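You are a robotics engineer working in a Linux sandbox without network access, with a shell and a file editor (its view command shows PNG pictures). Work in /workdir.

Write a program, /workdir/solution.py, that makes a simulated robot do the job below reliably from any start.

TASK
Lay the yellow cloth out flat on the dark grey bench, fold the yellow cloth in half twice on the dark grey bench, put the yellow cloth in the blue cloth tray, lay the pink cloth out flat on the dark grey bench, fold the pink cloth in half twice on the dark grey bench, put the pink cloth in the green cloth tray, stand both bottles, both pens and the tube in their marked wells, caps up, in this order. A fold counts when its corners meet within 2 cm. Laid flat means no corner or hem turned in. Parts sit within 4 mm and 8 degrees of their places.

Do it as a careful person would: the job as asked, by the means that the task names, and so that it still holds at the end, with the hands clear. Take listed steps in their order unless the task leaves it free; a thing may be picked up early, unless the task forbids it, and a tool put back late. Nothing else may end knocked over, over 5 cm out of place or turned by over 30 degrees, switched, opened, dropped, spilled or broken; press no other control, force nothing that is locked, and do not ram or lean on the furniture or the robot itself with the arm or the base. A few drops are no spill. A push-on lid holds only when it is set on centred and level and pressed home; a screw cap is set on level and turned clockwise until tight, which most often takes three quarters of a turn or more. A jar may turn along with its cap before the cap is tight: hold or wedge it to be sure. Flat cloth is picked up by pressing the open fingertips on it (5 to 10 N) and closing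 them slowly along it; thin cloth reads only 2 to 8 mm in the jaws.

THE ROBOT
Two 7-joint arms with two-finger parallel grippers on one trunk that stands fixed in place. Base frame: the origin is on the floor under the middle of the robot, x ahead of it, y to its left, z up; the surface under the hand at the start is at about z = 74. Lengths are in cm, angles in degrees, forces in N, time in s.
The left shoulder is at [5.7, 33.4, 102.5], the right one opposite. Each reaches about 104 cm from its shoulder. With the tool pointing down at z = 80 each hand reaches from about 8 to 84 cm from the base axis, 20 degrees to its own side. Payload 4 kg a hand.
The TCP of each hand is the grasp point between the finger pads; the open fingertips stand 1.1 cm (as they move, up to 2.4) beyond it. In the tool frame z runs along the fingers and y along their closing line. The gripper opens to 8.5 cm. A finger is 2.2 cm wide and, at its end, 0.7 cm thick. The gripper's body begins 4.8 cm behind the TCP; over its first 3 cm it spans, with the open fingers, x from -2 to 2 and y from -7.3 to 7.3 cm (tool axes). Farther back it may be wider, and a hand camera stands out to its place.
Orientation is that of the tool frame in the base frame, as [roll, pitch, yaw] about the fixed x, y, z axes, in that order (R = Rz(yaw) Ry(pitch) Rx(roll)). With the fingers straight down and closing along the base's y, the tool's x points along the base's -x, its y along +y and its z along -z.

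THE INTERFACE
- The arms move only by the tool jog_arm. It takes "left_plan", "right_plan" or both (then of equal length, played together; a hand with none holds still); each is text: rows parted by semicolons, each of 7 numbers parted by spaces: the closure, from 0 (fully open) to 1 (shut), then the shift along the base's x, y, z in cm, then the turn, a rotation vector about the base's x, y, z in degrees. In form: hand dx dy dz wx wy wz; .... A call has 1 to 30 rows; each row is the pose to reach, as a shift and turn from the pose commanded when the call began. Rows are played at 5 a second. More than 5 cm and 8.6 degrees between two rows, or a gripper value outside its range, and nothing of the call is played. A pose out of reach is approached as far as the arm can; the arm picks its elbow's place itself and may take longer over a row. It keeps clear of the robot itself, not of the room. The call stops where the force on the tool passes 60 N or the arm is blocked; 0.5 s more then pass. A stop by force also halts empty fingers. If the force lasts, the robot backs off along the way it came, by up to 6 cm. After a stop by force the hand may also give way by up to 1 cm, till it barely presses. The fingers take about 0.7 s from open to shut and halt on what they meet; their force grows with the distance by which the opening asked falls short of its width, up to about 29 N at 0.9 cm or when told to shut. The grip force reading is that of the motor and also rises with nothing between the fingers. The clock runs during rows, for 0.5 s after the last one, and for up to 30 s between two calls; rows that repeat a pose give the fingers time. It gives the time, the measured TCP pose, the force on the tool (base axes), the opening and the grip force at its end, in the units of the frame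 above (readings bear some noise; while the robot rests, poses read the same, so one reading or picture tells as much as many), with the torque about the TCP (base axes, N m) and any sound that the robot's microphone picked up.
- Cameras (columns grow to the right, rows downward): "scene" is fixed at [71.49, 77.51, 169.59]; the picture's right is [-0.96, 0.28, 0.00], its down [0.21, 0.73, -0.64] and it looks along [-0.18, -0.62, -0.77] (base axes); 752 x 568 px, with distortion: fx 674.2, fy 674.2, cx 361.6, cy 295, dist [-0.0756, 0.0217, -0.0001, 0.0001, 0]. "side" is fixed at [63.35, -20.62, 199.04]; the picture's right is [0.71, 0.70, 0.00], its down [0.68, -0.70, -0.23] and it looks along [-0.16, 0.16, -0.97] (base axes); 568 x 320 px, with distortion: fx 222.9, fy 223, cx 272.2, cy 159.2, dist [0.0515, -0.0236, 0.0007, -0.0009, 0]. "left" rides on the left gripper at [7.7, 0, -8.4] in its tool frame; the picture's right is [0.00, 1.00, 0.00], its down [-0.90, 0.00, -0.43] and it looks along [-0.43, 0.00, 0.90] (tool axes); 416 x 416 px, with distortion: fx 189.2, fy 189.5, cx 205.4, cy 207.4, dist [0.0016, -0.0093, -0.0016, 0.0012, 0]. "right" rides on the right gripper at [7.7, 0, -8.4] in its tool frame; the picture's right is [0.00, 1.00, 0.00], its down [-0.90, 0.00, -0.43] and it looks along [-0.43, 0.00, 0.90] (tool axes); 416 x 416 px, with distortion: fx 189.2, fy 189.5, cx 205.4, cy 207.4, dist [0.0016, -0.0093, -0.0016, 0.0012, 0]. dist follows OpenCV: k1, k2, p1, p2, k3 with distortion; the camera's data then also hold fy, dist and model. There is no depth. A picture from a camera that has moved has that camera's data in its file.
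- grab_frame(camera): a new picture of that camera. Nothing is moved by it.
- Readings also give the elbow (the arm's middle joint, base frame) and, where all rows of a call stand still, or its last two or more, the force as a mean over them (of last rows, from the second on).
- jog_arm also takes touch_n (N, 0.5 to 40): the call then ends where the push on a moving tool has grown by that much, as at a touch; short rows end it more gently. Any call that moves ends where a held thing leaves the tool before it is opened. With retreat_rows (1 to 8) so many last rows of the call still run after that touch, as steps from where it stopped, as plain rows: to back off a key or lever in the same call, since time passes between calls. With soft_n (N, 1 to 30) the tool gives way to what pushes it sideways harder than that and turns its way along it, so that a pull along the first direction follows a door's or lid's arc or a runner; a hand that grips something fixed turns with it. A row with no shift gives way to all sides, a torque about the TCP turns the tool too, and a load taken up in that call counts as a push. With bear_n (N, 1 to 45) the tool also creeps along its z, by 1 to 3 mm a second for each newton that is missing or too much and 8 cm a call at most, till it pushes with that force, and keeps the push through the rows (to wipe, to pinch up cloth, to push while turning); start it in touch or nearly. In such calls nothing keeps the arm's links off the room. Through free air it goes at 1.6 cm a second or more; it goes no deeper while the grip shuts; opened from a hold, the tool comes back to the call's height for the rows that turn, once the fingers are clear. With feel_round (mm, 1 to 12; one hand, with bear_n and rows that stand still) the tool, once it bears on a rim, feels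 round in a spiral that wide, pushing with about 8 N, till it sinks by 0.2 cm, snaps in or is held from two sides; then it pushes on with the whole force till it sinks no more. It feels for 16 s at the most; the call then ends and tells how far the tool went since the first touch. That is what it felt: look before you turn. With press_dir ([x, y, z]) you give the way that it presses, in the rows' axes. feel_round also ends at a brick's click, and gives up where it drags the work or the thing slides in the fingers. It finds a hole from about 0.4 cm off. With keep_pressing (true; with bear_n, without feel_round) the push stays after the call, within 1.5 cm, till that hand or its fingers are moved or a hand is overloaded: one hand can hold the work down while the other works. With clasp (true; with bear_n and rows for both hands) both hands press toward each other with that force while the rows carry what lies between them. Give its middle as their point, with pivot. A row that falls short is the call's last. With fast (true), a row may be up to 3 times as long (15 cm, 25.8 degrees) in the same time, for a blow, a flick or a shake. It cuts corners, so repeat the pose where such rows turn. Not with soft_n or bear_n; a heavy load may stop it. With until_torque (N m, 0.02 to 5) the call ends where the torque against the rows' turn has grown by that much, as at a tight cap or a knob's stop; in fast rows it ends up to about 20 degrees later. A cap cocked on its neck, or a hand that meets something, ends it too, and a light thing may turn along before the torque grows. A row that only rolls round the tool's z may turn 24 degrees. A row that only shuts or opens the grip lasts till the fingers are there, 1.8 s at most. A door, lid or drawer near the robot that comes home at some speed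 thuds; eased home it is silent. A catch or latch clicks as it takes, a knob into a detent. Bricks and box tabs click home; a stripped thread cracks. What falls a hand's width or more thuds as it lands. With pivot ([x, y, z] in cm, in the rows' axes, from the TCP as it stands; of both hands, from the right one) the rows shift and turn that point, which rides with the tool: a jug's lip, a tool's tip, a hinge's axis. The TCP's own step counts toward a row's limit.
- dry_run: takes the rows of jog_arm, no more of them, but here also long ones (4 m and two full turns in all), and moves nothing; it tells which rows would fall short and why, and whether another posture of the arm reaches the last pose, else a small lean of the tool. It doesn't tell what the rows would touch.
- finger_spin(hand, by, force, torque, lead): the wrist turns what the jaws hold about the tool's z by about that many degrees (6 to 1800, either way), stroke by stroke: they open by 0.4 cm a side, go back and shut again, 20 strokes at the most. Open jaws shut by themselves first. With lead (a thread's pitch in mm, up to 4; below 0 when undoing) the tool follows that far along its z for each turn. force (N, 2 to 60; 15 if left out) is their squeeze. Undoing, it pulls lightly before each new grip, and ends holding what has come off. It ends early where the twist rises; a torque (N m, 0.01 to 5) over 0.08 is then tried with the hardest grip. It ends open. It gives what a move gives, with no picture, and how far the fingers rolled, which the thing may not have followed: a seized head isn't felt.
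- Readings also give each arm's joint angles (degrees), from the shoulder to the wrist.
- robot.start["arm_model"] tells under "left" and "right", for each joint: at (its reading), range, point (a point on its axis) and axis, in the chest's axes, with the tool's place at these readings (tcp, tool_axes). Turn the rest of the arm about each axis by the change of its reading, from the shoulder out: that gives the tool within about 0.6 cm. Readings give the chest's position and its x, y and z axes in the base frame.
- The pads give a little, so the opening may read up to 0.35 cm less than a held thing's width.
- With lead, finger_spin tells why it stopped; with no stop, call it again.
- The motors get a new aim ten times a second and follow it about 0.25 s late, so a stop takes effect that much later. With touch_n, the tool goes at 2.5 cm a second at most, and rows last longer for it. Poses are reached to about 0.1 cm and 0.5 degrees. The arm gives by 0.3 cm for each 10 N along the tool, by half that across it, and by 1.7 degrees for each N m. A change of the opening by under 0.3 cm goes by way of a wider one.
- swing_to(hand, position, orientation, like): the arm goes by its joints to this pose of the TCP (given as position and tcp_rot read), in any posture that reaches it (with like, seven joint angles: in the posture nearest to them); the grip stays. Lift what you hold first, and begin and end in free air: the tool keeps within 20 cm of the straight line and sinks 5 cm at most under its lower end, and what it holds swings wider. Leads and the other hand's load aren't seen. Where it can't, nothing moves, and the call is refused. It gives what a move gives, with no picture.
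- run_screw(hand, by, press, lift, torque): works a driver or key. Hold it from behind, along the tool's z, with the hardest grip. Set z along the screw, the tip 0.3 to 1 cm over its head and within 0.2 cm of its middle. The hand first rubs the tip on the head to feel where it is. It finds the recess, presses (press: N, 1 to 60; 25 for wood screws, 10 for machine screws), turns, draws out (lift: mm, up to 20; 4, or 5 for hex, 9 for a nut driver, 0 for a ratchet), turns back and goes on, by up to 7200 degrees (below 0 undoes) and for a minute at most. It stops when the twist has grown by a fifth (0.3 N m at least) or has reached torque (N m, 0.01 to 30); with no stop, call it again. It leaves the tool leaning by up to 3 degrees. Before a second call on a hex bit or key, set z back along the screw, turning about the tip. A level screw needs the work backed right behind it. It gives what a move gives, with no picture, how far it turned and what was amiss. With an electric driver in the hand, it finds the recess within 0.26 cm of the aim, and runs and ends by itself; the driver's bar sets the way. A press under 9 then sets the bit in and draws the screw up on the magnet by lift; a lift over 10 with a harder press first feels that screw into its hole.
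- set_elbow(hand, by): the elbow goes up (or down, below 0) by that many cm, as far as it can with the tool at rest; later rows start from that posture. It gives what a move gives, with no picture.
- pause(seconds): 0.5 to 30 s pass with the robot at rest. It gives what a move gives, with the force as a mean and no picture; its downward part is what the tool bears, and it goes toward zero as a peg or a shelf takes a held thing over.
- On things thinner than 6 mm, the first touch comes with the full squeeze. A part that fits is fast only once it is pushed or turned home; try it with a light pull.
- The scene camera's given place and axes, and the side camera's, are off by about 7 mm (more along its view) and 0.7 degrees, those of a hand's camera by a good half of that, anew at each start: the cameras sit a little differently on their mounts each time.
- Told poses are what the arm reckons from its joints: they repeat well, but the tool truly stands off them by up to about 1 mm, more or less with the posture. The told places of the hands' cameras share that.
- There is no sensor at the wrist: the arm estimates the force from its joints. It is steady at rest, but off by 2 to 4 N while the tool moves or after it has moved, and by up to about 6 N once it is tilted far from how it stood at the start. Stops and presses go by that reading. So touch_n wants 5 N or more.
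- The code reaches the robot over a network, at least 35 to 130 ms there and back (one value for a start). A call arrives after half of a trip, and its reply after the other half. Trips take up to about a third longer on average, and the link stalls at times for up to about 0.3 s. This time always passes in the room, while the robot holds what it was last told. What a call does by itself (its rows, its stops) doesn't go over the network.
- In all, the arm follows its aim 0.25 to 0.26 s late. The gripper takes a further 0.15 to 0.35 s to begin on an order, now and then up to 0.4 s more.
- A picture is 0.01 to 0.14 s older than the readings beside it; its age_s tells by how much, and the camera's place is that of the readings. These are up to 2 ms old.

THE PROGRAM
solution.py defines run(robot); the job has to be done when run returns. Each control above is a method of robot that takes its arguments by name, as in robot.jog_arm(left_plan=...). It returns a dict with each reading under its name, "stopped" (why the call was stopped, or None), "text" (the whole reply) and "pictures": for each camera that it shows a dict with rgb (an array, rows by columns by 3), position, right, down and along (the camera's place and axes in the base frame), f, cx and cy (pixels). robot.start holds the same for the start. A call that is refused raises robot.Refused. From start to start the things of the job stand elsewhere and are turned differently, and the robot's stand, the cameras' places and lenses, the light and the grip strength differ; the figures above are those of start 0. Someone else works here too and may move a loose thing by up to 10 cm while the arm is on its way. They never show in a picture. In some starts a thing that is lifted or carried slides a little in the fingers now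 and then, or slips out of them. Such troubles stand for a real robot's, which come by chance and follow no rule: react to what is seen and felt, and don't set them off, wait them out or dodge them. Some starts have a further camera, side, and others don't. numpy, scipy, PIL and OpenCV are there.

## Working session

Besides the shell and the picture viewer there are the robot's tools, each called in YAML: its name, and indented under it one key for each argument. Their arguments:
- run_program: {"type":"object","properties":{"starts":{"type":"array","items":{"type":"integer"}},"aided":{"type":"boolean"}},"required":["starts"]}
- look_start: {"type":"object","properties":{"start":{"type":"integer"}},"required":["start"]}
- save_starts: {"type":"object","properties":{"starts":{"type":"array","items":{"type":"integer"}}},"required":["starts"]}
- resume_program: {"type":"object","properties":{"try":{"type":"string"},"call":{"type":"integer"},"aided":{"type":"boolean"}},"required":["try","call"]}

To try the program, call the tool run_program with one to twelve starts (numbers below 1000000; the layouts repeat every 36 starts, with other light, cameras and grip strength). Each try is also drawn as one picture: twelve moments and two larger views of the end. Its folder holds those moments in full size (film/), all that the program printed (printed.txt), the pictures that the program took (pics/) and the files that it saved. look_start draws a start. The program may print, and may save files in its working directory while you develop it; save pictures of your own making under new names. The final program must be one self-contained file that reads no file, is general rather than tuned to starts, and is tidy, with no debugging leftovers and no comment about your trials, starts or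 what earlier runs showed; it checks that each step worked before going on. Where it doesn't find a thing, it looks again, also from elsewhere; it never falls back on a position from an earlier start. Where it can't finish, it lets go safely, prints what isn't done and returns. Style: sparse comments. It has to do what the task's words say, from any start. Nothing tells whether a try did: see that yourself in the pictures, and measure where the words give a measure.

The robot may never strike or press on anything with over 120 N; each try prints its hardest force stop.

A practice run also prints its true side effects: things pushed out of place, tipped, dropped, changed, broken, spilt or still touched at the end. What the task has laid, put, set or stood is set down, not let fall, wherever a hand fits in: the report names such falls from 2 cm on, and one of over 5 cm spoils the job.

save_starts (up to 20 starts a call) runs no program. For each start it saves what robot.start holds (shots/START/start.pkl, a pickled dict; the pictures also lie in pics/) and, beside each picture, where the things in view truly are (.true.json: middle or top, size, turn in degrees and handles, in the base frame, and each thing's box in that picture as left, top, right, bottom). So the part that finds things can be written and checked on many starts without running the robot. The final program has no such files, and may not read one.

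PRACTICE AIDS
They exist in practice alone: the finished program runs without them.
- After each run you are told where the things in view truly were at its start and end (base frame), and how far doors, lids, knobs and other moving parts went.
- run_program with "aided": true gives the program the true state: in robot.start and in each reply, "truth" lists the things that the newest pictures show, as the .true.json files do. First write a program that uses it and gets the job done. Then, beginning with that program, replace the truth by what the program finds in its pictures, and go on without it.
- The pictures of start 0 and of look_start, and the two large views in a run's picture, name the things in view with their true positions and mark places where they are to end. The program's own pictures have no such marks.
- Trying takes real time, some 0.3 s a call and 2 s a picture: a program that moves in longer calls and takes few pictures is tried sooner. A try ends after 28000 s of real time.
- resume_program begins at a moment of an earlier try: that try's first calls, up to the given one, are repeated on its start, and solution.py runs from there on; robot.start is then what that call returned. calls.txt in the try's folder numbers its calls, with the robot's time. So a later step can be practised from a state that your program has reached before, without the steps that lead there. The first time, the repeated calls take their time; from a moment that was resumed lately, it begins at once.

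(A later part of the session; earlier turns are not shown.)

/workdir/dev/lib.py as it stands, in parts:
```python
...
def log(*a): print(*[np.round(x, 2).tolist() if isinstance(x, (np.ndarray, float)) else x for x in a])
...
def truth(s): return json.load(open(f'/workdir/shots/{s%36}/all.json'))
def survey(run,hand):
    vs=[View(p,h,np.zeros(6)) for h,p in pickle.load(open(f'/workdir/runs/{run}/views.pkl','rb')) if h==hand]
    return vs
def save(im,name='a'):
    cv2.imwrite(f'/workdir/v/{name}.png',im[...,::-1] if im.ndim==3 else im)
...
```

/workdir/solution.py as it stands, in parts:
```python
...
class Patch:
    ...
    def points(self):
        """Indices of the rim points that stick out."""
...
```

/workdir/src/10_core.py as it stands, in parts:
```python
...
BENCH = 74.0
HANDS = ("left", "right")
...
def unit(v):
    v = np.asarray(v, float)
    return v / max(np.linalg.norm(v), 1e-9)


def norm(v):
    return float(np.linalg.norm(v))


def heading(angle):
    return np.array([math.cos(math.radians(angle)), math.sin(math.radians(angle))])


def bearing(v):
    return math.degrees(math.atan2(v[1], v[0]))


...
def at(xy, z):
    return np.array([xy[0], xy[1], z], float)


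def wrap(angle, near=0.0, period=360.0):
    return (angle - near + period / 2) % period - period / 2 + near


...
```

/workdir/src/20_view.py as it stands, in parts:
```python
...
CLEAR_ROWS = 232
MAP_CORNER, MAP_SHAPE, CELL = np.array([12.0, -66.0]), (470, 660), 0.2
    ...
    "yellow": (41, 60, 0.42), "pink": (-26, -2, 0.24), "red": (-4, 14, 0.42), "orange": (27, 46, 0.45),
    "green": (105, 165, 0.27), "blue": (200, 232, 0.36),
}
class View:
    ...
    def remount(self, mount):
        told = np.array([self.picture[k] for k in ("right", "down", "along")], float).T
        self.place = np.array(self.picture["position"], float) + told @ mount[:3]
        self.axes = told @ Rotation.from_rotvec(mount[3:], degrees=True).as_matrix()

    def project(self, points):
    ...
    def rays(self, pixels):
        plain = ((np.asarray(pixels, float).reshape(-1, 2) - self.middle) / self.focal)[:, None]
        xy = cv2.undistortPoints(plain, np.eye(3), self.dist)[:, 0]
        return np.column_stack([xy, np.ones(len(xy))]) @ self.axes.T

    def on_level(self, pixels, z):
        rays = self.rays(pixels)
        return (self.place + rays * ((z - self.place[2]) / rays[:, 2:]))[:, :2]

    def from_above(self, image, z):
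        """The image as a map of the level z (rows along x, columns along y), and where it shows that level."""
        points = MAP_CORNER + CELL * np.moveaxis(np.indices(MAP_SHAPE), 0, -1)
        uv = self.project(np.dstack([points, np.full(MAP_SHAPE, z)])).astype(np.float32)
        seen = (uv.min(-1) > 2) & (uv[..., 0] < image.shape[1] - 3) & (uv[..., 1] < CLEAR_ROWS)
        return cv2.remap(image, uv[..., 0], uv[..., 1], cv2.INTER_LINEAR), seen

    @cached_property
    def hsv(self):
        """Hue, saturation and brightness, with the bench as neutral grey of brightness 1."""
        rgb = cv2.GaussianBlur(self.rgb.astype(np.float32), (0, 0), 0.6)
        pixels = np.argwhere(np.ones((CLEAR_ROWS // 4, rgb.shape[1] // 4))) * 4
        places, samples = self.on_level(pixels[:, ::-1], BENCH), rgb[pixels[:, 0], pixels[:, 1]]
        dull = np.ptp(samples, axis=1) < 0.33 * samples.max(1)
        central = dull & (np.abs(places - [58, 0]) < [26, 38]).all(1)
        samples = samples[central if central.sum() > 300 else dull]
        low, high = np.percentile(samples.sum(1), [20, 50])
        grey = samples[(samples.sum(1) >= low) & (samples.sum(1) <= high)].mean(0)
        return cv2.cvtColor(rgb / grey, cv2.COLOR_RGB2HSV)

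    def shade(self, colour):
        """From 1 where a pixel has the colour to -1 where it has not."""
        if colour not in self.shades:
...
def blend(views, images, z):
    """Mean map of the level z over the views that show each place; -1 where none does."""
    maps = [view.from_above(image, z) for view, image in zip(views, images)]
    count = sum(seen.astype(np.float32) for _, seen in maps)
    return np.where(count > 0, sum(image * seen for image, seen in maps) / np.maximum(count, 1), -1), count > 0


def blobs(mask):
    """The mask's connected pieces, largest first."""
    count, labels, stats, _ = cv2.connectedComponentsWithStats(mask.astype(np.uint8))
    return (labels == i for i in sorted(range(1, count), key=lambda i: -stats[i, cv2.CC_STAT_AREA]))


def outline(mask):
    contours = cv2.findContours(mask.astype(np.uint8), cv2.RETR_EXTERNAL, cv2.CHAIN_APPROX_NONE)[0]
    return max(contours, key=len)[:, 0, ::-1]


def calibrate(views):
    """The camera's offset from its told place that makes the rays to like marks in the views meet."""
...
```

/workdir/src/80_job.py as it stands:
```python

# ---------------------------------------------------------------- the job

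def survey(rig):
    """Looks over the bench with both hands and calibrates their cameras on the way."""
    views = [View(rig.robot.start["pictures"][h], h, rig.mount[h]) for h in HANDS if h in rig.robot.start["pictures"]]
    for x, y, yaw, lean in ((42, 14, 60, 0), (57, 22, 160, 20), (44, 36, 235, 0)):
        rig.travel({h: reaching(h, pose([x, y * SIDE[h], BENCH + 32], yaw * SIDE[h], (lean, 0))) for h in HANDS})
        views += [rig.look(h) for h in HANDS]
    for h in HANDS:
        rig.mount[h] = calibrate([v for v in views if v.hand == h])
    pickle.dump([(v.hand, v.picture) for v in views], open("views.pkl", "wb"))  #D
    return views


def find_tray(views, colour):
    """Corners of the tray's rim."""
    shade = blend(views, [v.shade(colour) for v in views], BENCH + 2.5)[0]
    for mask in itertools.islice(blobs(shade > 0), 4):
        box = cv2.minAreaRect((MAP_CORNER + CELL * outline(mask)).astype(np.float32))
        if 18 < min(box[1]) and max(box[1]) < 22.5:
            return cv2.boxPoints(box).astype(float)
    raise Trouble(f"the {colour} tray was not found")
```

View /workdir/v/a.png

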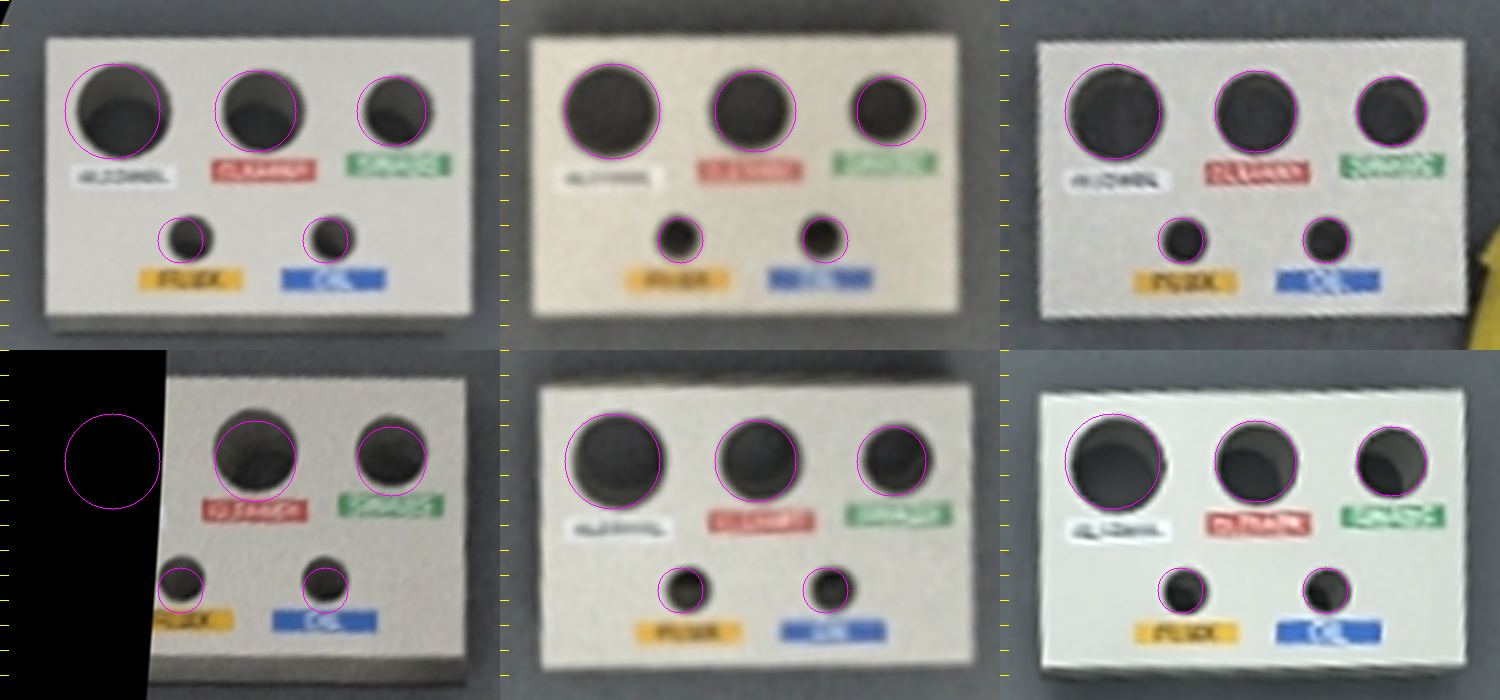

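```bash
cd /workdir; python3 - <<'E'
import re
s=open('src/20_view.py').read()
s=s.replace('''    def from_above(self, image, z):''','''    def read(self, image, points):
        """The image at a grid of points in space, and which of them it shows."""
        uv = self.project(points).astype(np.float32)
        seen = (uv.min(-1) > 2) & (uv[..., 0] < image.shape[1] - 3) & (uv[..., 1] < CLEAR_ROWS)
        return cv2.remap(image, uv[..., 0], uv[..., 1], cv2.INTER_LINEAR), seen

    def from_above(self, image, z):''')
s=s.replace('''        uv = self.project(np.dstack([points, np.full(MAP_SHAPE, z)])).astype(np.float32)
        seen = (uv.min(-1) > 2) & (uv[..., 0] < image.shape[1] - 3) & (uv[..., 1] < CLEAR_ROWS)
        return cv2.remap(image, uv[..., 0], uv[..., 1], cv2.INTER_LINEAR), seen
''','''        return self.read(image, np.dstack([points, np.full(MAP_SHAPE, z)]))
''')
s=s.replace('''    @cached_property
    def hsv(self):''','''    @cached_property
    def clear(self):
        """The pixels that the open fingers don't cover."""
        rows, columns = np.indices(self.rgb.shape[:2])
        return (rows < CLEAR_ROWS) | ((rows < 315) & (np.abs(columns - self.middle[0]) < 22))

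    @cached_property
    def hsv(self):''')
open('src/20_view.py','w').write(s)
E
cat > src/50_find.py <<'E'


# ---------------------------------------------------------------- finding the trays and the kit

UP = np.array([0.0, 0.0, 1.0])
BLOCK_HALF, BLOCK_TOP, WELL_FLOOR = np.array([8.5, 5.5]), BENCH + 3, BENCH + 0.5
Part = namedtuple("Part", "colour radius low high")
Kind = namedtuple("Kind", "name body cap well")
# Wells are given along the block's long and short side; each has a label in its thing's colour.
KIT = [
    Kind("alcohol bottle", Part("white", 1.8, 0, 7.0), Part("blue", 0.85, 7.0, 9.4), (-5.4, 2.55)),
    Kind("cleaner bottle", Part("red", 1.55, 0, 7.7), Part("white", 1.1, 7.7, 9.5), (0.25, 2.55)),
    Kind("flux pen", Part("orange", 0.8, 0, 10.0), Part("black", 0.8, 10.0, 12.5), (-2.65, -2.6)),
    Kind("oil pen", Part("blue", 0.8, 0, 10.0), Part("black", 0.8, 10.0, 12.5), (3.1, -2.6)),
    Kind("swab tube", Part("green", 1.3, 0, 7.2), Part("white", 1.3, 7.2, 8.2), (5.7, 2.55)),
]
PLAY = 0.12


def find_tray(views, colour):
    """Corners of the tray's rim."""
    shade = blend(views, [v.shade(colour) for v in views], BENCH + 2.5)[0]
    for mask in itertools.islice(blobs(shade > 0), 4):
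        box = cv2.minAreaRect((MAP_CORNER + CELL * outline(mask)).astype(np.float32))
        if 18 < min(box[1]) and max(box[1]) < 22.5:
            return cv2.boxPoints(box).astype(float)
    return None


class Block(namedtuple("Block", "x y yaw")):
    @property
    def middle(self):
        return np.array([self.x, self.y])

    def place(self, local):
        return self.middle + np.asarray(local) @ [heading(self.yaw), heading(self.yaw + 90)]

    def covers(self, xy):
        return bool((np.abs([heading(self.yaw), heading(self.yaw + 90)] @ (xy - self.middle)) < BLOCK_HALF).all())

    def spheres(self):
        grid = np.stack(np.meshgrid(np.linspace(-7.2, 7.2, 11), np.linspace(-4.2, 4.2, 7)), -1).reshape(-1, 2)
        return np.array([(*xy, BLOCK_TOP - 1.4, 1.5) for xy in self.place(grid)])


def find_block(views, empty):
    """The block's rough place, from its white top, its coloured labels and its empty wells."""
    white, seen = blend(views, [v.shade("white") for v in views], BLOCK_TOP)
    white = cv2.resize((white * seen).astype(np.float32), None, fx=0.5, fy=0.5, interpolation=cv2.INTER_AREA)
    offsets = (np.moveaxis(np.indices((61, 61)), 0, -1) - 30) * 2 * CELL
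    best = 0.4, None
    for yaw in range(0, 360, 4):
        local = offsets @ np.array([heading(yaw), heading(yaw + 90)]).T
        outside = (np.abs(local) - BLOCK_HALF).max(-1)
        pattern = np.where(outside < 0, 1.0, -1.0 * (outside < 1.2))
        for kind in KIT:
            pattern[np.linalg.norm(local - kind.well, axis=-1) < kind.body.radius] = -3 * (kind in empty)
            if kind.body.colour != "white":
                pattern[(np.abs(local - kind.well + [0, kind.body.radius + 0.8]) < [2.0, 0.45]).all(-1)] = -1.5
        fit = cv2.filter2D(white, -1, (pattern / np.abs(pattern).sum()).astype(np.float32), borderType=cv2.BORDER_CONSTANT)
        if fit.max() > best[0]:
            best = fit.max(), Block(*MAP_CORNER + CELL * (2 * np.array(np.unravel_index(fit.argmax(), fit.shape)) + 0.5), yaw)
    log("block", best[1] and np.array(best[1]), float(best[0]))  #D
    return best[1]


def well_pixel(view, kind, near):
    """Where the picture shows the middle of an empty well's rim, if it is within 1 cm of near."""
    grid = (np.moveaxis(np.indices((141, 141)), 0, -1) - 70) * 0.05
    light, seen = view.read(np.log(view.hsv[..., 2] + 0.3), np.dstack([near + grid, np.full(grid.shape[:2], BLOCK_TOP)]))
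    beyond = np.linalg.norm(grid[20:-20, 20:-20], axis=-1) - kind.body.radius - PLAY
    rim = beyond * np.exp(-(beyond / 0.2) ** 2)
    rim = np.where(rim > 0, rim / rim[rim > 0].sum(), -rim / rim[rim < 0].sum()).astype(np.float32)
    fit = cv2.matchTemplate(light, rim, cv2.TM_CCORR)
    if fit.max() < 0.22 or not seen[np.linalg.norm(grid, axis=-1) < kind.body.radius + 0.6].all():
        return None
    peak = np.maximum(fit - 0.85 * fit.max(), 0)
    return view.project(at(near + (peak[..., None] * grid[50:-50, 50:-50]).sum((0, 1)) / peak.sum(), BLOCK_TOP))


def fit_block(views, block, empty, mount, remount):
    """The block's exact place from the rims of its wells; with remount, the camera's offset is refined too."""
    marks = [(view, kind, well_pixel(view, kind, block.place(kind.well))) for view in views for kind in empty]
    marks = [mark for mark in marks if mark[2] is not None]
    if len(marks) < max(1, len(views) * len(empty) * 0.6):
        return None, mount
    start = np.array([*block, *mount])

    def misses(guess):
        for view in views:
            view.remount(guess[3:])
        gaps = [view.on_level(pixel, BLOCK_TOP)[0] - Block(*guess[:3]).place(kind.well) for view, kind, pixel in marks]
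        return np.concatenate([*gaps, (guess - start) * [0.002, 0.002, 0.01, *[0.06 if remount else 10] * 6]])

    best = least_squares(misses, start, loss="soft_l1", f_scale=0.06).x
    log("wells", len(marks), "block", best[:3], "mount", best[3:], "misses", np.round(misses(best)[:-9], 2))  #D
    return Block(*best[:3]), best[3:]


class Item(namedtuple("Item", "kind foot axis")):
    @property
    def standing(self):
        return self.axis[2] > 0.7

    @property
    def middle(self):
        return self.foot + self.axis * self.kind.cap.high / 2

    def spheres(self):
        radius = self.kind.body.radius
        return np.array([(*(self.foot + h * self.axis), radius + 0.1) for h in np.linspace(radius, self.kind.cap.high - 0.7 * radius, 8)])

    def likeness(self, views):
        """How well the views show the body, the cap and a margin of another colour, each from -1 to 1."""
        parts = self.kind.body, self.kind.cap
        side = unit(np.cross(self.axis, [1, 0, 0] if self.standing else UP))
        ring = np.array([heading(a) for a in range(0, 360, 20)]) @ [side, np.cross(self.axis, side)]
        sums = np.zeros((3, 2))
        for view in views:
            distance = float((self.middle - view.place) @ view.axes[:, 2])
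            if distance < 7:
                continue
            rims = [view.project([self.foot + h * self.axis + part.radius * ring for h in (part.low, part.high)]).reshape(-1, 2) for part in parts]
            margin = 0.6 * view.focal[0] / distance
            low = np.maximum(np.floor(np.concatenate(rims).min(0) - margin - 1), 0).astype(int)
            high = np.minimum(np.ceil(np.concatenate(rims).max(0) + margin + 2), view.rgb.shape[1::-1]).astype(int)
            if (high <= low).any():
                continue
            window = np.s_[low[1]:high[1], low[0]:high[0]]
            pixels = np.moveaxis(np.mgrid[window][::-1], 0, -1).astype(np.float32)
            outside = []
            for rim in rims:
                hull = cv2.convexHull(rim.astype(np.float32))[:, 0]
                normals = (np.roll(hull, -1, 0) - hull)[:, ::-1] * np.float32([1, -1])
                normals /= np.linalg.norm(normals, axis=1, keepdims=True) + 1e-6
                outside.append((pixels @ normals.T - np.sum(hull * normals, 1)).max(-1))
            body, cap = (np.clip(0.5 - d, 0, 1) for d in outside)
            if (view.place - self.foot) @ self.axis > parts[1].low:
                body *= 1 - cap
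            else:
                cap *= 1 - body
            border = np.clip(0.5 + margin - np.minimum(*outside), 0, 1) * (1 - body - cap)
            own, top = (view.shade(part.colour)[window] for part in parts)
            label = 0.4 * view.shade("white")[window] - 0.1
            for k, (cover, fit) in enumerate([(body, np.maximum(own, np.where(label > 0, label, -1))), (cap, top), (border, -np.maximum(own, top))]):
                cover = cover * view.clear[window]
                sums[k] += (cover * fit).sum(), cover.sum()
        return sums[:, 0] / (sums[:, 1] + 12)

    def refined(self, views):
        """The likeliest place nearby, and how likely it is."""
        def varied(change):
            if self.standing:
                return self._replace(foot=self.foot + at(change, 0))
            axis = at(heading(bearing(self.axis) + 10 * change[2]), 0)
            return self._replace(foot=self.middle + at(change, 0) - axis * self.kind.cap.high / 2, axis=axis)

        count = 2 if self.standing else 3
        simplex = np.vstack([np.full(count, -0.25), 0.6 * np.eye(count)])
        best = minimize(lambda change: -varied(change).likeness(views).sum(), np.zeros(count), method="Nelder-Mead",
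                        options={"initial_simplex": simplex, "xatol": 0.01, "fatol": 1e-3, "maxfev": 90})
        item = varied(best.x)
        fits = item.likeness(views)
        return item, float(min(fits.mean(), fits.min() + 0.45))


def guesses(kind, view):
    """Places where the thing would stand or lie, if a spot of its colour in the view were it."""
    part = kind.cap if kind.body.colour == "white" else kind.body
    height, radius = (part.low + part.high) / 2, kind.body.radius
    mask = cv2.morphologyEx(((view.shade(part.colour) > 0) & view.clear).astype(np.uint8), cv2.MORPH_CLOSE, np.ones((3, 3)))
    for blob in itertools.islice(blobs(mask), 10):
        pixels = np.argwhere(blob)[:, ::-1]
        if len(pixels) < 8 or view.rays(pixels)[:, 2].max() > -0.2:
            continue
        flat = view.on_level(pixels, BENCH + radius)
        spread, axes = np.linalg.eigh(np.cov(flat.T))
        if spread[0] < 4 and spread[1] < 40:
            yield Item(kind, at(view.on_level(pixels.mean(0), BENCH + height)[0], BENCH), UP)
            for turn in range(0, 360, 30 if part is kind.cap else 180):
                along = heading(bearing(axes[:, 1]) + turn)
                yield Item(kind, at(flat.mean(0) - height * along, BENCH + radius), at(along, 0))


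def find_item(kind, views, block):
    """The thing as it stands or lies on the bench; None if the views don't show it."""
    found = [item for view in views for item in guesses(kind, view) if not (block and block.covers(item.middle[:2]))]
    found.sort(key=lambda item: -item.likeness(views)[:2].sum())
    item, fit = max((item.refined(views) for item in found[:4]), key=lambda result: result[1], default=(None, 0))
    log("find", kind.name, item and np.round(item.middle, 2), item and np.round(item.axis, 2), fit, item and item.likeness(views))  #D
    return item if fit > 0.4 else None
E
sed -i '/^def find_tray/,$d' src/80_job.py
cat > dev/t9.py <<'E'
exec(open('/workdir/dev/lib.py').read())
import time
for run in sys.argv[1:]:
    s=int(run.split('start')[1]); T=truth(s); vs=[]
    _l=log; log=lambda *a:None
    for h in HANDS:
        v=survey(run,h); calibrate(v); vs+=v
    t0=time.time(); b=find_block(vs,KIT); t1=time.time()
    print(run,'block',b and np.round(np.array(b)-[*T['kit block']['centre'][:2],T['kit block']['yaw']%360],1),'%.1fs'%(t1-t0))
    for k in KIT:
        t0=time.time(); it=find_item(k,vs,b); t=T[k.name]
        print('   ',k.name,t['centre'][:2],it and (np.round(it.middle-t['centre'],2).tolist(),'stand' if it.standing else round(wrap(bearing(it.axis)-t['yaw']+90)),np.round(it.likeness(vs),2).tolist()),'%.1fs'%(time.time()-t0))
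E
python3 dev/t9.py 035_start4 035_start5 035_start14 035_start29 034_start0 034_start7 034_start3 034_start12 034_start18 034_start22
```

```text
035_start4 block [-0.1 -0.2  0. ] 0.8s
    alcohol bottle [52.5, 34.1] ([-0.01, -0.16, 0.0], 'stand', [0.1, 0.22, 0.9]) 1.2s
    cleaner bottle [28.8, 45.3] ([-0.07, -0.12, 0.05], 'stand', [0.78, 0.45, 0.83]) 0.8s
    flux pen [45.4, 37.5] ([0.03, -0.27, 0.0], 0, [0.8, 0.4, 0.69]) 1.5s
    oil pen [36.6, 33.6] ([0.04, -0.24, 0.0], 0, [0.85, 0.44, 0.69]) 0.8s
    swab tube [34.9, 43.2] None 0.7s
035_start5 block [ 0.1  0.1 -1. ] 0.8s
    alcohol bottle [49.9, 44.7] None 1.0s
    cleaner bottle [41.3, 38.4] ([0.09, 0.06, 0.05], 'stand', [0.28, 0.85, 0.94]) 0.7s
    flux pen [37.6, 26.9] ([0.18, -0.13, 0.0], 0, [0.89, 0.28, 0.71]) 1.6s
    oil pen [33.1, 31.9] ([0.2, -0.06, 0.0], 0, [0.87, 0.3, 0.73]) 0.9s
    swab tube [43.0, 31.4] None 0.4s
035_start14 block [-0.2  0.   0. ] 0.8s
    alcohol bottle [54.3, 12.8] None 1.4s
    cleaner bottle [48.2, 12.6] ([-0.01, 0.03, 0.05], 'stand', [0.63, 0.55, 0.95]) 0.6s
    flux pen [41.8, 18.6] ([0.06, -0.1, 0.0], 0, [0.81, 0.53, 0.69]) 1.6s
    oil pen [34.8, 24.6] ([0.05, -0.17, 0.0], -1, [0.77, 0.57, 0.64]) 1.0s
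    swab tube [53.1, 25.2] ([-0.0, -0.15, 0.0], 'stand', [0.32, 0.66, 0.9]) 0.7s
035_start29 block [ 0.2  0.  -1. ] 0.8s
    alcohol bottle [40.2, 50.1] None 1.6s
    cleaner bottle [58.5, 38.4] ([0.31, 0.14, 0.05], 'stand', [0.57, 0.56, 0.81]) 0.5s
    flux pen [48.3, 43.4] ([0.25, 0.09, 0.0], -1, [0.84, 0.44, 0.71]) 1.2s
    oil pen [40.4, 29.1] ([0.04, 0.16, 0.0], 0, [0.85, 0.61, 0.59]) 0.9s
    swab tube [58.2, 30.7] ([0.17, 0.08, 0.0], 'stand', [0.21, 0.63, 0.79]) 0.8s
034_start0 block [0.1 0.  1. ] 0.8s
    alcohol bottle [45.9, 27.9] None 1.0s
    cleaner bottle [41.4, 14.5] ([-0.15, -0.27, 0.05], 'stand', [0.57, 0.4, 0.82]) 0.5s
    flux pen [38.0, 25.9] ([-0.13, -0.24, 0.0], 1, [0.81, 0.35, 0.63]) 1.3s
    oil pen [28.2, 31.4] ([-0.36, -0.08, 0.0], 1, [0.93, 0.48, 0.62]) 0.8s
    swab tube [48.3, 39.4] ([-0.19, 0.21, 0.0], 'stand', [0.49, 0.76, 0.89]) 0.6s
034_start7 block [-0.1 -0.3 -1. ] 0.8s
    alcohol bottle [43.0, 37.4] None 0.9s
    cleaner bottle [50.5, 16.1] None 0.9s
    flux pen [36.7, 33.9] ([0.16, -0.17, 0.0], -1, [0.9, 0.35, 0.77]) 1.2s
    oil pen [29.6, 17.4] ([0.01, 0.08, 0.0], 0, [0.86, 0.47, 0.55]) 0.8s
    swab tube [44.4, 19.9] ([-0.06, -0.06, 0.0], 'stand', [0.26, 0.78, 0.96]) 0.8s
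034_start3 block [0.1 0.2 1. ] 0.7s
    alcohol bottle [45.9, 13.7] None 1.1s
    cleaner bottle [53.4, 30.3] ([-0.07, 0.17, 0.05], 'stand', [0.36, 0.72, 0.83]) 0.6s
    flux pen [59.4, 35.8] ([-0.04, -0.03, 0.0], 0, [0.41, 0.09, 0.82]) 1.4s
    oil pen [53.2, 19.7] ([-0.03, -0.08, 0.0], 0, [0.69, 0.44, 0.71]) 0.9s
    swab tube [38.3, 20.8] None 1.0s
034_start12 block [-0.1 -0.1  1. ] 0.8s
    alcohol bottle [44.6, 6.4] None 1.7s
    cleaner bottle [54.5, 23.6] ([0.05, -0.14, 0.05], 'stand', [0.33, 0.81, 0.89]) 0.6s
    flux pen [43.3, 19.3] ([0.05, -0.17, 0.0], 0, [0.88, 0.29, 0.75]) 1.5s
    oil pen [38.2, 24.7] ([0.05, -0.14, 0.0], 0, [0.85, 0.38, 0.83]) 1.0s
    swab tube [46.4, -1.3] ([-0.2, -0.11, 0.0], 'stand', [0.19, 0.36, 0.76]) 0.6s
034_start18 block [-0.1 -0.2  1. ] 0.8s
    alcohol bottle [42.7, 27.7] None 1.1s
    cleaner bottle [44.1, 42.5] ([-0.18, -0.02, 0.05], 'stand', [0.21, 0.66, 0.95]) 0.5s
    flux pen [36.0, 26.7] ([-0.01, -0.17, 0.0], 0, [0.9, 0.39, 0.72]) 1.2s
    oil pen [28.4, 31.6] ([-0.03, -0.15, 0.0], 0, [0.93, 0.49, 0.61]) 0.7s
    swab tube [43.6, 20.1] ([-0.02, -0.0, 0.0], 'stand', [-0.01, 0.77, 0.89]) 0.5s
034_start22 block [-0.2  0.2  0. ] 0.8s
    alcohol bottle [31.3, 21.3] ([-0.19, -0.2, 0.0], 'stand', [0.25, 0.59, 0.95]) 0.9s
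    cleaner bottle [39.4, 11.2] ([0.03, -0.24, 0.05], 'stand', [0.58, 0.56, 0.95]) 0.6s
    flux pen [45.6, 31.8] ([0.04, -0.07, 0.0], 0, [0.87, 0.49, 0.74]) 1.5s
    oil pen [37.6, 23.6] ([-0.0, -0.11, 0.0], 0, [0.9, 0.0, 0.82]) 0.8s
    swab tube [42.4, 41.7] ([-0.08, 0.06, 0.0], 'stand', [0.6, 0.74, 0.92]) 0.6s
```

```bash
cd /workdir; cat > dev/t10.py <<'E'
exec(open('/workdir/dev/lib.py').read())
log=lambda *a:None
rows=[]
for run in ['035_start4','035_start5','035_start14','035_start29','034_start7','034_start18']:
    s=int(run.split('start')[1]); T=truth(s); vs=survey(run,'left'); calibrate(vs)
    row=[]
    for k in (KIT[0],KIT[1],KIT[4]):
        c=np.array(T[k.name]['centre'])
        ok=[v for v in vs if 20<v.project(c)[0]<396 and 20<v.project(c)[1]<215]
        for j in range(3):
            if j>=len(ok): row.append(np.zeros((170,170,3),np.uint8)); continue
            v=ok[-1-j]; u=v.project(c)
            M=np.array([[.45,0,u[0]-38],[0,.45,u[1]-38]])
            im=cv2.warpAffine(v.rgb,M,(170,170),flags=cv2.INTER_CUBIC|cv2.WARP_INVERSE_MAP)
            d=unit((v.place-c)*[1,1,0])
            for i,h in enumerate((1,3.5,6.3)):
                p=v.project(at(c,74+h)+d*k.body.radius).round().astype(int).clip(0,415); hs=v.hsv[p[1],p[0]]
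                cv2.putText(im,'%d %.2f %.2f'%tuple(hs),(2,165-12*i),0,.38,(255,255,0))
            p=v.project(at(c,74+k.cap.high)).round().astype(int).clip(0,415); cv2.putText(im,'%d %.2f %.2f'%tuple(v.hsv[p[1],p[0]]),(2,12),0,.38,(255,255,0))
            row.append(im)
    rows.append(np.hstack(row))
save(np.vstack(rows))
E
python3 dev/t10.py
```

```text
(no output)
```

View /workdir/v/a.png

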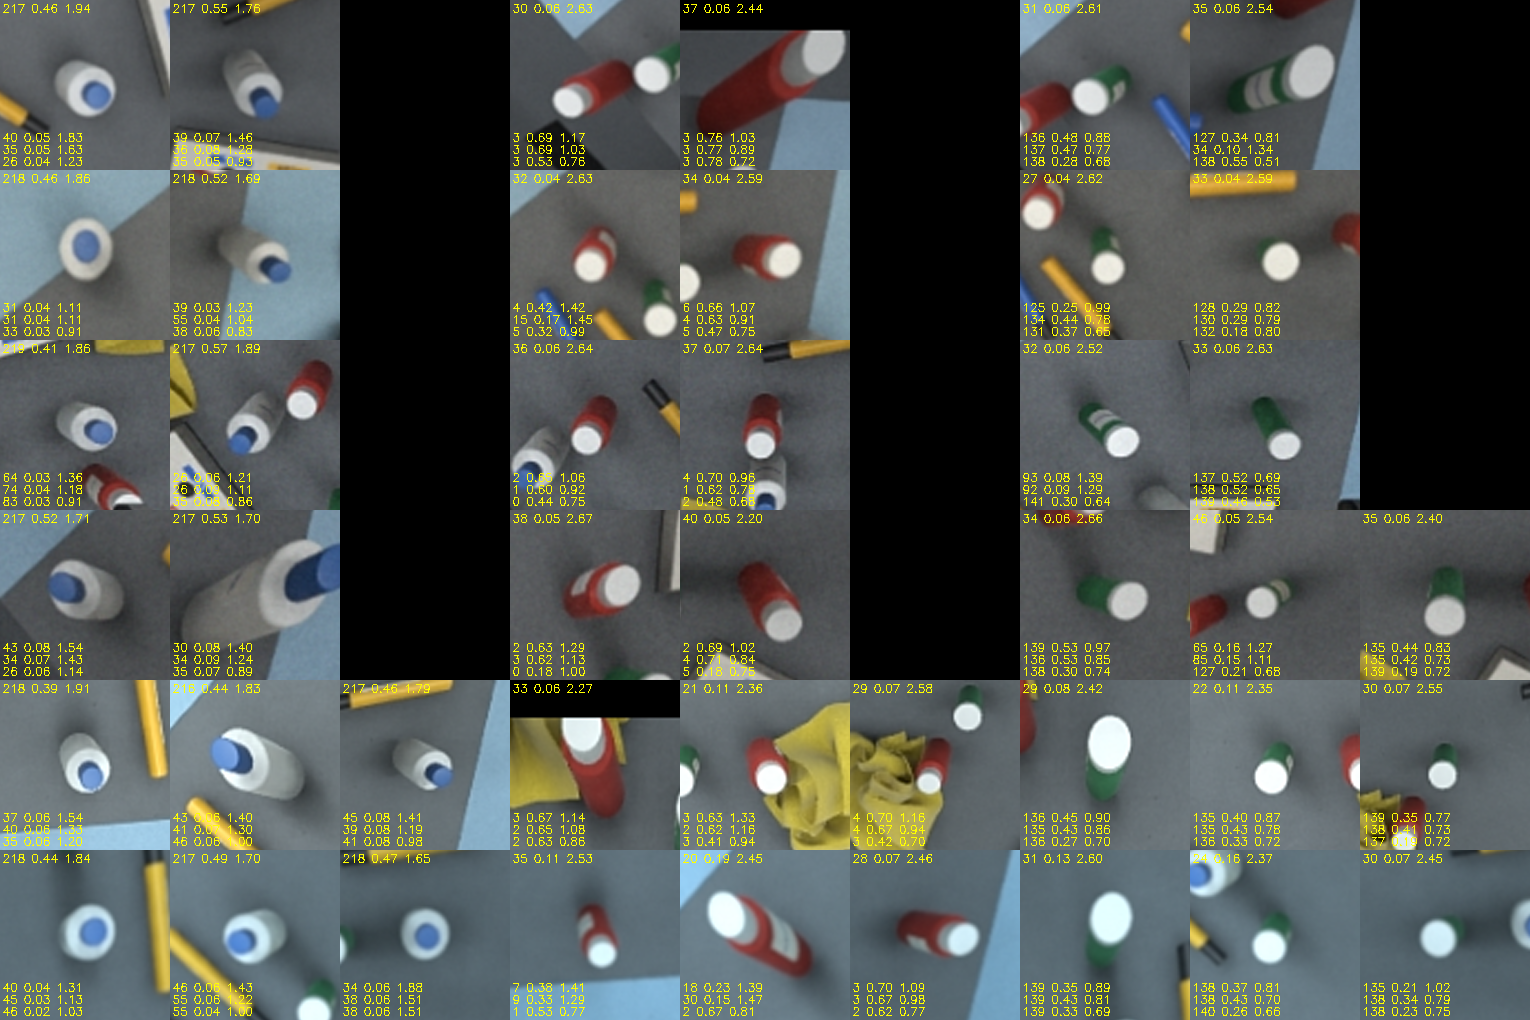

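```bash
cd /workdir; python3 - <<'E'
s=open('src/50_find.py').read()
a=s.index('    def likeness(self, views):'); b=s.index('    def refined(self, views):')
s=s[:a]+'''    def likeness(self, views):
        """How well the views show the body, the cap and a margin of another colour, each from -1 to 1."""
        parts = self.kind.body, self.kind.cap
        side = unit(np.cross(self.axis, [1, 0, 0] if self.standing else UP))
        ring = np.array([heading(a) for a in range(0, 360, 20)]) @ [side, np.cross(self.axis, side)]
        ends = [[self.foot + h * self.axis + part.radius * ring for h in (part.low, part.high)] for part in parts]
        sums = np.zeros((3, 2))
        for view in views:
            distance = float((self.middle - view.place) @ view.axes[:, 2])
            rims = view.project(ends)
            margin = 0.6 * view.focal[0] / max(distance, 1)
            low = np.maximum(np.floor(rims.min((0, 1, 2)) - margin - 1), 0).astype(int)
            high = np.minimum(np.ceil(rims.max((0, 1, 2)) + margin + 2), view.rgb.shape[1::-1]).astype(int)
            if distance < 7 or (high <= low).any():
                continue
            window = np.s_[low[1]:high[1], low[0]:high[0]]
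            outside = [beyond_hull(rim, window) for rim in rims]
            covers = [np.clip(0.5 - d, 0, 1) for d in outside]
            front = int((view.place - self.foot) @ self.axis > parts[1].low)
            covers[1 - front] *= 1 - covers[front]
            covers.append(np.clip(0.5 + margin - np.minimum(*outside), 0, 1) * (1 - sum(covers)))
            fits = [view.shade(part.colour)[window] for part in parts]
            fits.append(-np.maximum(*fits))
            for k, part in enumerate(parts):
                if part.colour == "white" and self.standing:  # upright white is as grey as the bench
                    covers[k] *= np.clip(0.5 - beyond_hull(rims[k, 1], window), 0, 1)
            sums += [((cover * fit)[view.clear[window]].sum(), cover[view.clear[window]].sum()) for cover, fit in zip(covers, fits)]
        return sums[:, 0] / (sums[:, 1] + 12)

'''+s[b:]
s=s.replace('''class Item(namedtuple''','''def beyond_hull(points, window):
    """How far each pixel of the window lies outside the points' convex hull."""
    hull = cv2.convexHull(points.reshape(-1, 2).astype(np.float32))[:, 0]
    normals = (np.roll(hull, -1, 0) - hull)[:, ::-1] * np.float32([1, -1])
    normals /= np.linalg.norm(normals, axis=1, keepdims=True) + 1e-6
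    pixels = np.moveaxis(np.mgrid[window][::-1], 0, -1).astype(np.float32)
    return (pixels @ normals.T - np.sum(hull * normals, 1)).max(-1)


class Item(namedtuple''')
s=s.replace("return item, float(min(fits.mean(), fits.min() + 0.45))","return item, float(min(fits.mean(), fits.min() + 0.7))")
s=s.replace("return item if fit > 0.4 else None","return item if fit > LIKELY else None").replace("PLAY = 0.12\n","PLAY = 0.12\nLIKELY = 0.3\n")
open('src/50_find.py','w').write(s)
E
python3 dev/t9.py 035_start4 035_start5 035_start14 035_start29 034_start0 034_start7 034_start3 034_start12 034_start18 034_start22 | grep -v pen
```

```text
035_start4 block [-0.1 -0.2  0. ] 0.8s
    alcohol bottle [52.5, 34.1] ([-0.07, -0.2, 0.0], 'stand', [0.92, 0.21, 0.9]) 1.2s
    cleaner bottle [28.8, 45.3] ([-0.04, -0.16, 0.05], 'stand', [0.77, 0.96, 0.83]) 0.7s
    swab tube [34.9, 43.2] ([-0.02, -0.13, 0.0], 'stand', [-0.19, 0.96, 0.86]) 0.6s
035_start5 block [ 0.1  0.1 -1. ] 0.7s
    alcohol bottle [49.9, 44.7] ([0.15, 0.12, 0.0], 'stand', [0.84, 0.24, 0.16]) 0.9s
    cleaner bottle [41.3, 38.4] ([0.09, 0.04, 0.05], 'stand', [0.24, 0.95, 0.94]) 0.5s
    swab tube [43.0, 31.4] ([0.14, 0.06, 0.0], 'stand', [-0.13, 0.94, 0.94]) 0.4s
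035_start14 block [-0.2  0.   0. ] 0.7s
    alcohol bottle [54.3, 12.8] ([-0.06, -0.04, 0.0], 'stand', [0.9, 0.37, 0.88]) 1.4s
    cleaner bottle [48.2, 12.6] ([-0.05, -0.04, 0.05], 'stand', [0.62, 0.96, 0.95]) 0.7s
    swab tube [53.1, 25.2] ([-0.03, -0.16, 0.0], 'stand', [0.32, 0.94, 0.9]) 0.7s
035_start29 block [ 0.2  0.  -1. ] 0.8s
    alcohol bottle [40.2, 50.1] ([0.11, 0.43, 0.0], 'stand', [0.72, 0.55, 0.53]) 1.2s
    cleaner bottle [58.5, 38.4] ([0.26, 0.12, 0.05], 'stand', [0.53, 0.93, 0.8]) 0.5s
    swab tube [58.2, 30.7] ([0.1, 0.08, 0.0], 'stand', [0.21, 0.92, 0.81]) 0.7s
034_start0 block [0.1 0.  1. ] 0.8s
    alcohol bottle [45.9, 27.9] ([-0.21, 0.0, 0.0], 'stand', [0.81, 0.16, 0.87]) 1.0s
    cleaner bottle [41.4, 14.5] ([-0.12, -0.18, 0.05], 'stand', [0.56, 0.88, 0.83]) 0.6s
    swab tube [48.3, 39.4] ([-0.17, 0.18, 0.0], 'stand', [0.49, 0.96, 0.89]) 0.6s
034_start7 block [-0.1 -0.3 -1. ] 0.8s
    alcohol bottle [43.0, 37.4] ([0.06, -0.08, 0.0], 'stand', [0.85, 0.08, 0.96]) 0.9s
    cleaner bottle [50.5, 16.1] ([0.03, -0.08, 0.05], 'stand', [0.26, 0.94, 0.97]) 0.6s
    swab tube [44.4, 19.9] ([-0.05, -0.03, 0.0], 'stand', [0.26, 0.92, 0.96]) 0.8s
034_start3 block [0.1 0.2 1. ] 0.8s
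    alcohol bottle [45.9, 13.7] ([-0.12, 0.08, 0.0], 'stand', [0.66, 0.18, 0.92]) 1.1s
    cleaner bottle [53.4, 30.3] ([-0.1, 0.13, 0.05], 'stand', [0.3, 0.95, 0.82]) 0.5s
    swab tube [38.3, 20.8] None 1.0s
034_start12 block [-0.1 -0.1  1. ] 0.8s
    alcohol bottle [44.6, 6.4] ([-0.09, 0.06, 0.0], 'stand', [0.53, -0.13, 0.83]) 1.3s
    cleaner bottle [54.5, 23.6] ([0.02, -0.15, 0.05], 'stand', [0.28, 0.98, 0.89]) 0.5s
    swab tube [46.4, -1.3] ([-0.19, -0.03, 0.0], 'stand', [0.19, 0.74, 0.75]) 0.6s
034_start18 block [-0.1 -0.2  1. ] 0.8s
    alcohol bottle [42.7, 27.7] ([-0.15, -0.07, 0.0], 'stand', [0.82, 0.11, 0.89]) 0.9s
    cleaner bottle [44.1, 42.5] ([-0.16, -0.08, 0.05], 'stand', [0.19, 0.95, 0.94]) 0.5s
    swab tube [43.6, 20.1] ([-0.03, 0.03, 0.0], 'stand', [-0.01, 0.95, 0.89]) 0.5s
034_start22 block [-0.2  0.2  0. ] 0.8s
    alcohol bottle [31.3, 21.3] ([-0.09, -0.15, 0.0], 'stand', [0.9, 0.57, 0.94]) 1.0s
    cleaner bottle [39.4, 11.2] ([0.05, -0.26, 0.05], 'stand', [0.54, 0.88, 0.94]) 0.6s
    swab tube [42.4, 41.7] ([-0.07, 0.02, 0.0], 'stand', [0.6, 0.96, 0.92]) 0.6s
```

```bash
cd /workdir; python3 - <<'E'
s=open('src/20_view.py').read()
s=s.replace('"green": (105, 165, 0.27), "blue": (200, 232, 0.36)','"green": (105, 165, 0.2), "blue": (205, 232, 0.3)')
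open('src/20_view.py','w').write(s)
s=open('src/50_find.py').read()
a=s.index('def guesses(kind, view):'); b=s.index('def find_item(')
s=s[:a]+'''def guesses(kind, view):
    """Places where the thing would stand or lie, if a spot of its colours in the view were it."""
    radius = kind.body.radius
    for part in (kind.body, kind.cap):
        height = part.high if part.colour == "white" else (part.low + part.high) / 2
        mask = cv2.morphologyEx(((view.shade(part.colour) > 0) & view.clear).astype(np.uint8), cv2.MORPH_CLOSE, np.ones((3, 3)))
        for blob in itertools.islice(blobs(mask), 10 * (part.colour != "black")):
            pixels = np.argwhere(blob)[:, ::-1]
            if len(pixels) < 8 or view.rays(pixels)[:, 2].max() > -0.2:
                continue
            flat = view.on_level(pixels, BENCH + radius)
            spread, axes = np.linalg.eigh(np.cov(flat.T))
            if spread[0] < 4 and spread[1] < 40:
                yield Item(kind, at(view.on_level(pixels.mean(0), BENCH + height)[0], BENCH), UP)
                for turn in (0, 180) if part is kind.body else ():
                    along = heading(bearing(axes[:, 1]) + turn)
                    yield Item(kind, at(flat.mean(0) - part.high / 2 * along, BENCH + radius), at(along, 0))


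'''+s[b:]
open('src/50_find.py','w').write(s)
E
python3 dev/t9.py 035_start4 035_start5 035_start14 035_start29 034_start0 034_start7 034_start3 034_start12 034_start18 034_start22 | grep -v "flux\|block"| cut -c1-110
```

```text
    alcohol bottle [52.5, 34.1] ([-0.07, -0.2, 0.0], 'stand', [0.92, 0.41, 0.89]) 1.0s
    cleaner bottle [28.8, 45.3] ([-0.04, -0.16, 0.05], 'stand', [0.77, 0.96, 0.83]) 0.8s
    oil pen [36.6, 33.6] ([0.06, -0.23, 0.0], 0, [0.91, 0.44, 0.59]) 0.7s
    swab tube [34.9, 43.2] ([-0.03, -0.14, 0.0], 'stand', [-0.01, 0.96, 0.84]) 0.7s
    alcohol bottle [49.9, 44.7] ([0.16, 0.14, 0.0], 'stand', [0.84, 0.49, 0.15]) 1.1s
    cleaner bottle [41.3, 38.4] ([0.09, 0.04, 0.05], 'stand', [0.24, 0.95, 0.94]) 0.7s
    oil pen [33.1, 31.9] ([0.2, -0.05, 0.0], 0, [0.93, 0.3, 0.64]) 0.8s
    swab tube [43.0, 31.4] ([0.13, 0.05, 0.0], 'stand', [0.14, 0.94, 0.9]) 0.7s
    alcohol bottle [54.3, 12.8] ([-0.04, -0.03, 0.0], 'stand', [0.89, 0.51, 0.87]) 1.3s
    cleaner bottle [48.2, 12.6] ([-0.05, -0.04, 0.05], 'stand', [0.62, 0.96, 0.95]) 0.9s
    oil pen [34.8, 24.6] ([0.06, -0.14, 0.0], -1, [0.83, 0.56, 0.57]) 0.9s
    swab tube [53.1, 25.2] ([-0.03, -0.17, 0.0], 'stand', [0.52, 0.94, 0.86]) 0.7s
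    alcohol bottle [40.2, 50.1] ([0.11, 0.43, 0.0], 'stand', [0.72, 0.64, 0.52]) 1.4s
    cleaner bottle [58.5, 38.4] ([0.26, 0.13, 0.05], 'stand', [0.53, 0.93, 0.8]) 0.8s
    oil pen [40.4, 29.1] ([0.06, 0.15, 0.0], 0, [0.89, 0.61, 0.51]) 1.0s
    swab tube [58.2, 30.7] ([0.08, 0.08, 0.0], 'stand', [0.36, 0.92, 0.76]) 0.8s
    alcohol bottle [45.9, 27.9] ([-0.21, 0.0, 0.0], 'stand', [0.81, 0.41, 0.86]) 1.0s
    cleaner bottle [41.4, 14.5] ([-0.12, -0.18, 0.05], 'stand', [0.56, 0.88, 0.83]) 0.8s
    oil pen [28.2, 31.4] ([-0.35, -0.08, 0.0], 1, [0.96, 0.48, 0.52]) 0.7s
    swab tube [48.3, 39.4] ([-0.18, 0.16, 0.0], 'stand', [0.71, 0.96, 0.84]) 0.7s
    alcohol bottle [43.0, 37.4] ([0.06, -0.08, 0.0], 'stand', [0.85, 0.43, 0.95]) 1.0s
    cleaner bottle [50.5, 16.1] ([0.03, -0.08, 0.05], 'stand', [0.26, 0.94, 0.97]) 0.8s
    oil pen [29.6, 17.4] ([0.02, 0.08, 0.0], 0, [0.91, 0.47, 0.47]) 0.8s
    swab tube [44.4, 19.9] ([-0.05, -0.02, 0.0], 'stand', [0.49, 0.92, 0.94]) 0.6s
    alcohol bottle [45.9, 13.7] ([-0.12, 0.05, 0.0], 'stand', [0.66, 0.35, 0.92]) 1.1s
    cleaner bottle [53.4, 30.3] ([-0.1, 0.14, 0.05], 'stand', [0.3, 0.95, 0.82]) 0.7s
    oil pen [53.2, 19.7] ([-0.01, -0.07, 0.0], 0, [0.7, 0.44, 0.63]) 0.9s
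    swab tube [38.3, 20.8] ([-0.18, -0.07, 0.0], 'stand', [0.35, 0.93, 0.84]) 0.8s
    alcohol bottle [44.6, 6.4] ([-0.09, 0.05, 0.0], 'stand', [0.52, -0.01, 0.82]) 1.1s
    cleaner bottle [54.5, 23.6] ([0.02, -0.15, 0.05], 'stand', [0.28, 0.98, 0.89]) 0.7s
    oil pen [38.2, 24.7] ([0.07, -0.14, 0.0], 0, [0.9, 0.38, 0.73]) 0.9s
    swab tube [46.4, -1.3] ([-0.19, -0.03, 0.0], 'stand', [0.35, 0.74, 0.73]) 0.9s
    alcohol bottle [42.7, 27.7] ([-0.16, -0.07, 0.0], 'stand', [0.82, 0.38, 0.89]) 1.0s
    cleaner bottle [44.1, 42.5] ([-0.17, -0.08, 0.05], 'stand', [0.19, 0.95, 0.94]) 0.7s
    oil pen [28.4, 31.6] ([-0.03, -0.15, 0.0], 1, [0.97, 0.49, 0.5]) 0.7s
    swab tube [43.6, 20.1] ([-0.02, 0.03, 0.0], 'stand', [0.25, 0.95, 0.85]) 0.7s
    alcohol bottle [31.3, 21.3] ([-0.11, -0.16, 0.0], 'stand', [0.89, 0.68, 0.93]) 1.1s
    cleaner bottle [39.4, 11.2] ([0.05, -0.26, 0.05], 'stand', [0.54, 0.88, 0.94]) 0.9s
    oil pen [37.6, 23.6] ([0.02, -0.11, 0.0], 0, [0.93, -0.0, 0.75]) 0.8s
    swab tube [42.4, 41.7] ([-0.07, 0.02, 0.0], 'stand', [0.77, 0.96, 0.88]) 0.7s
```

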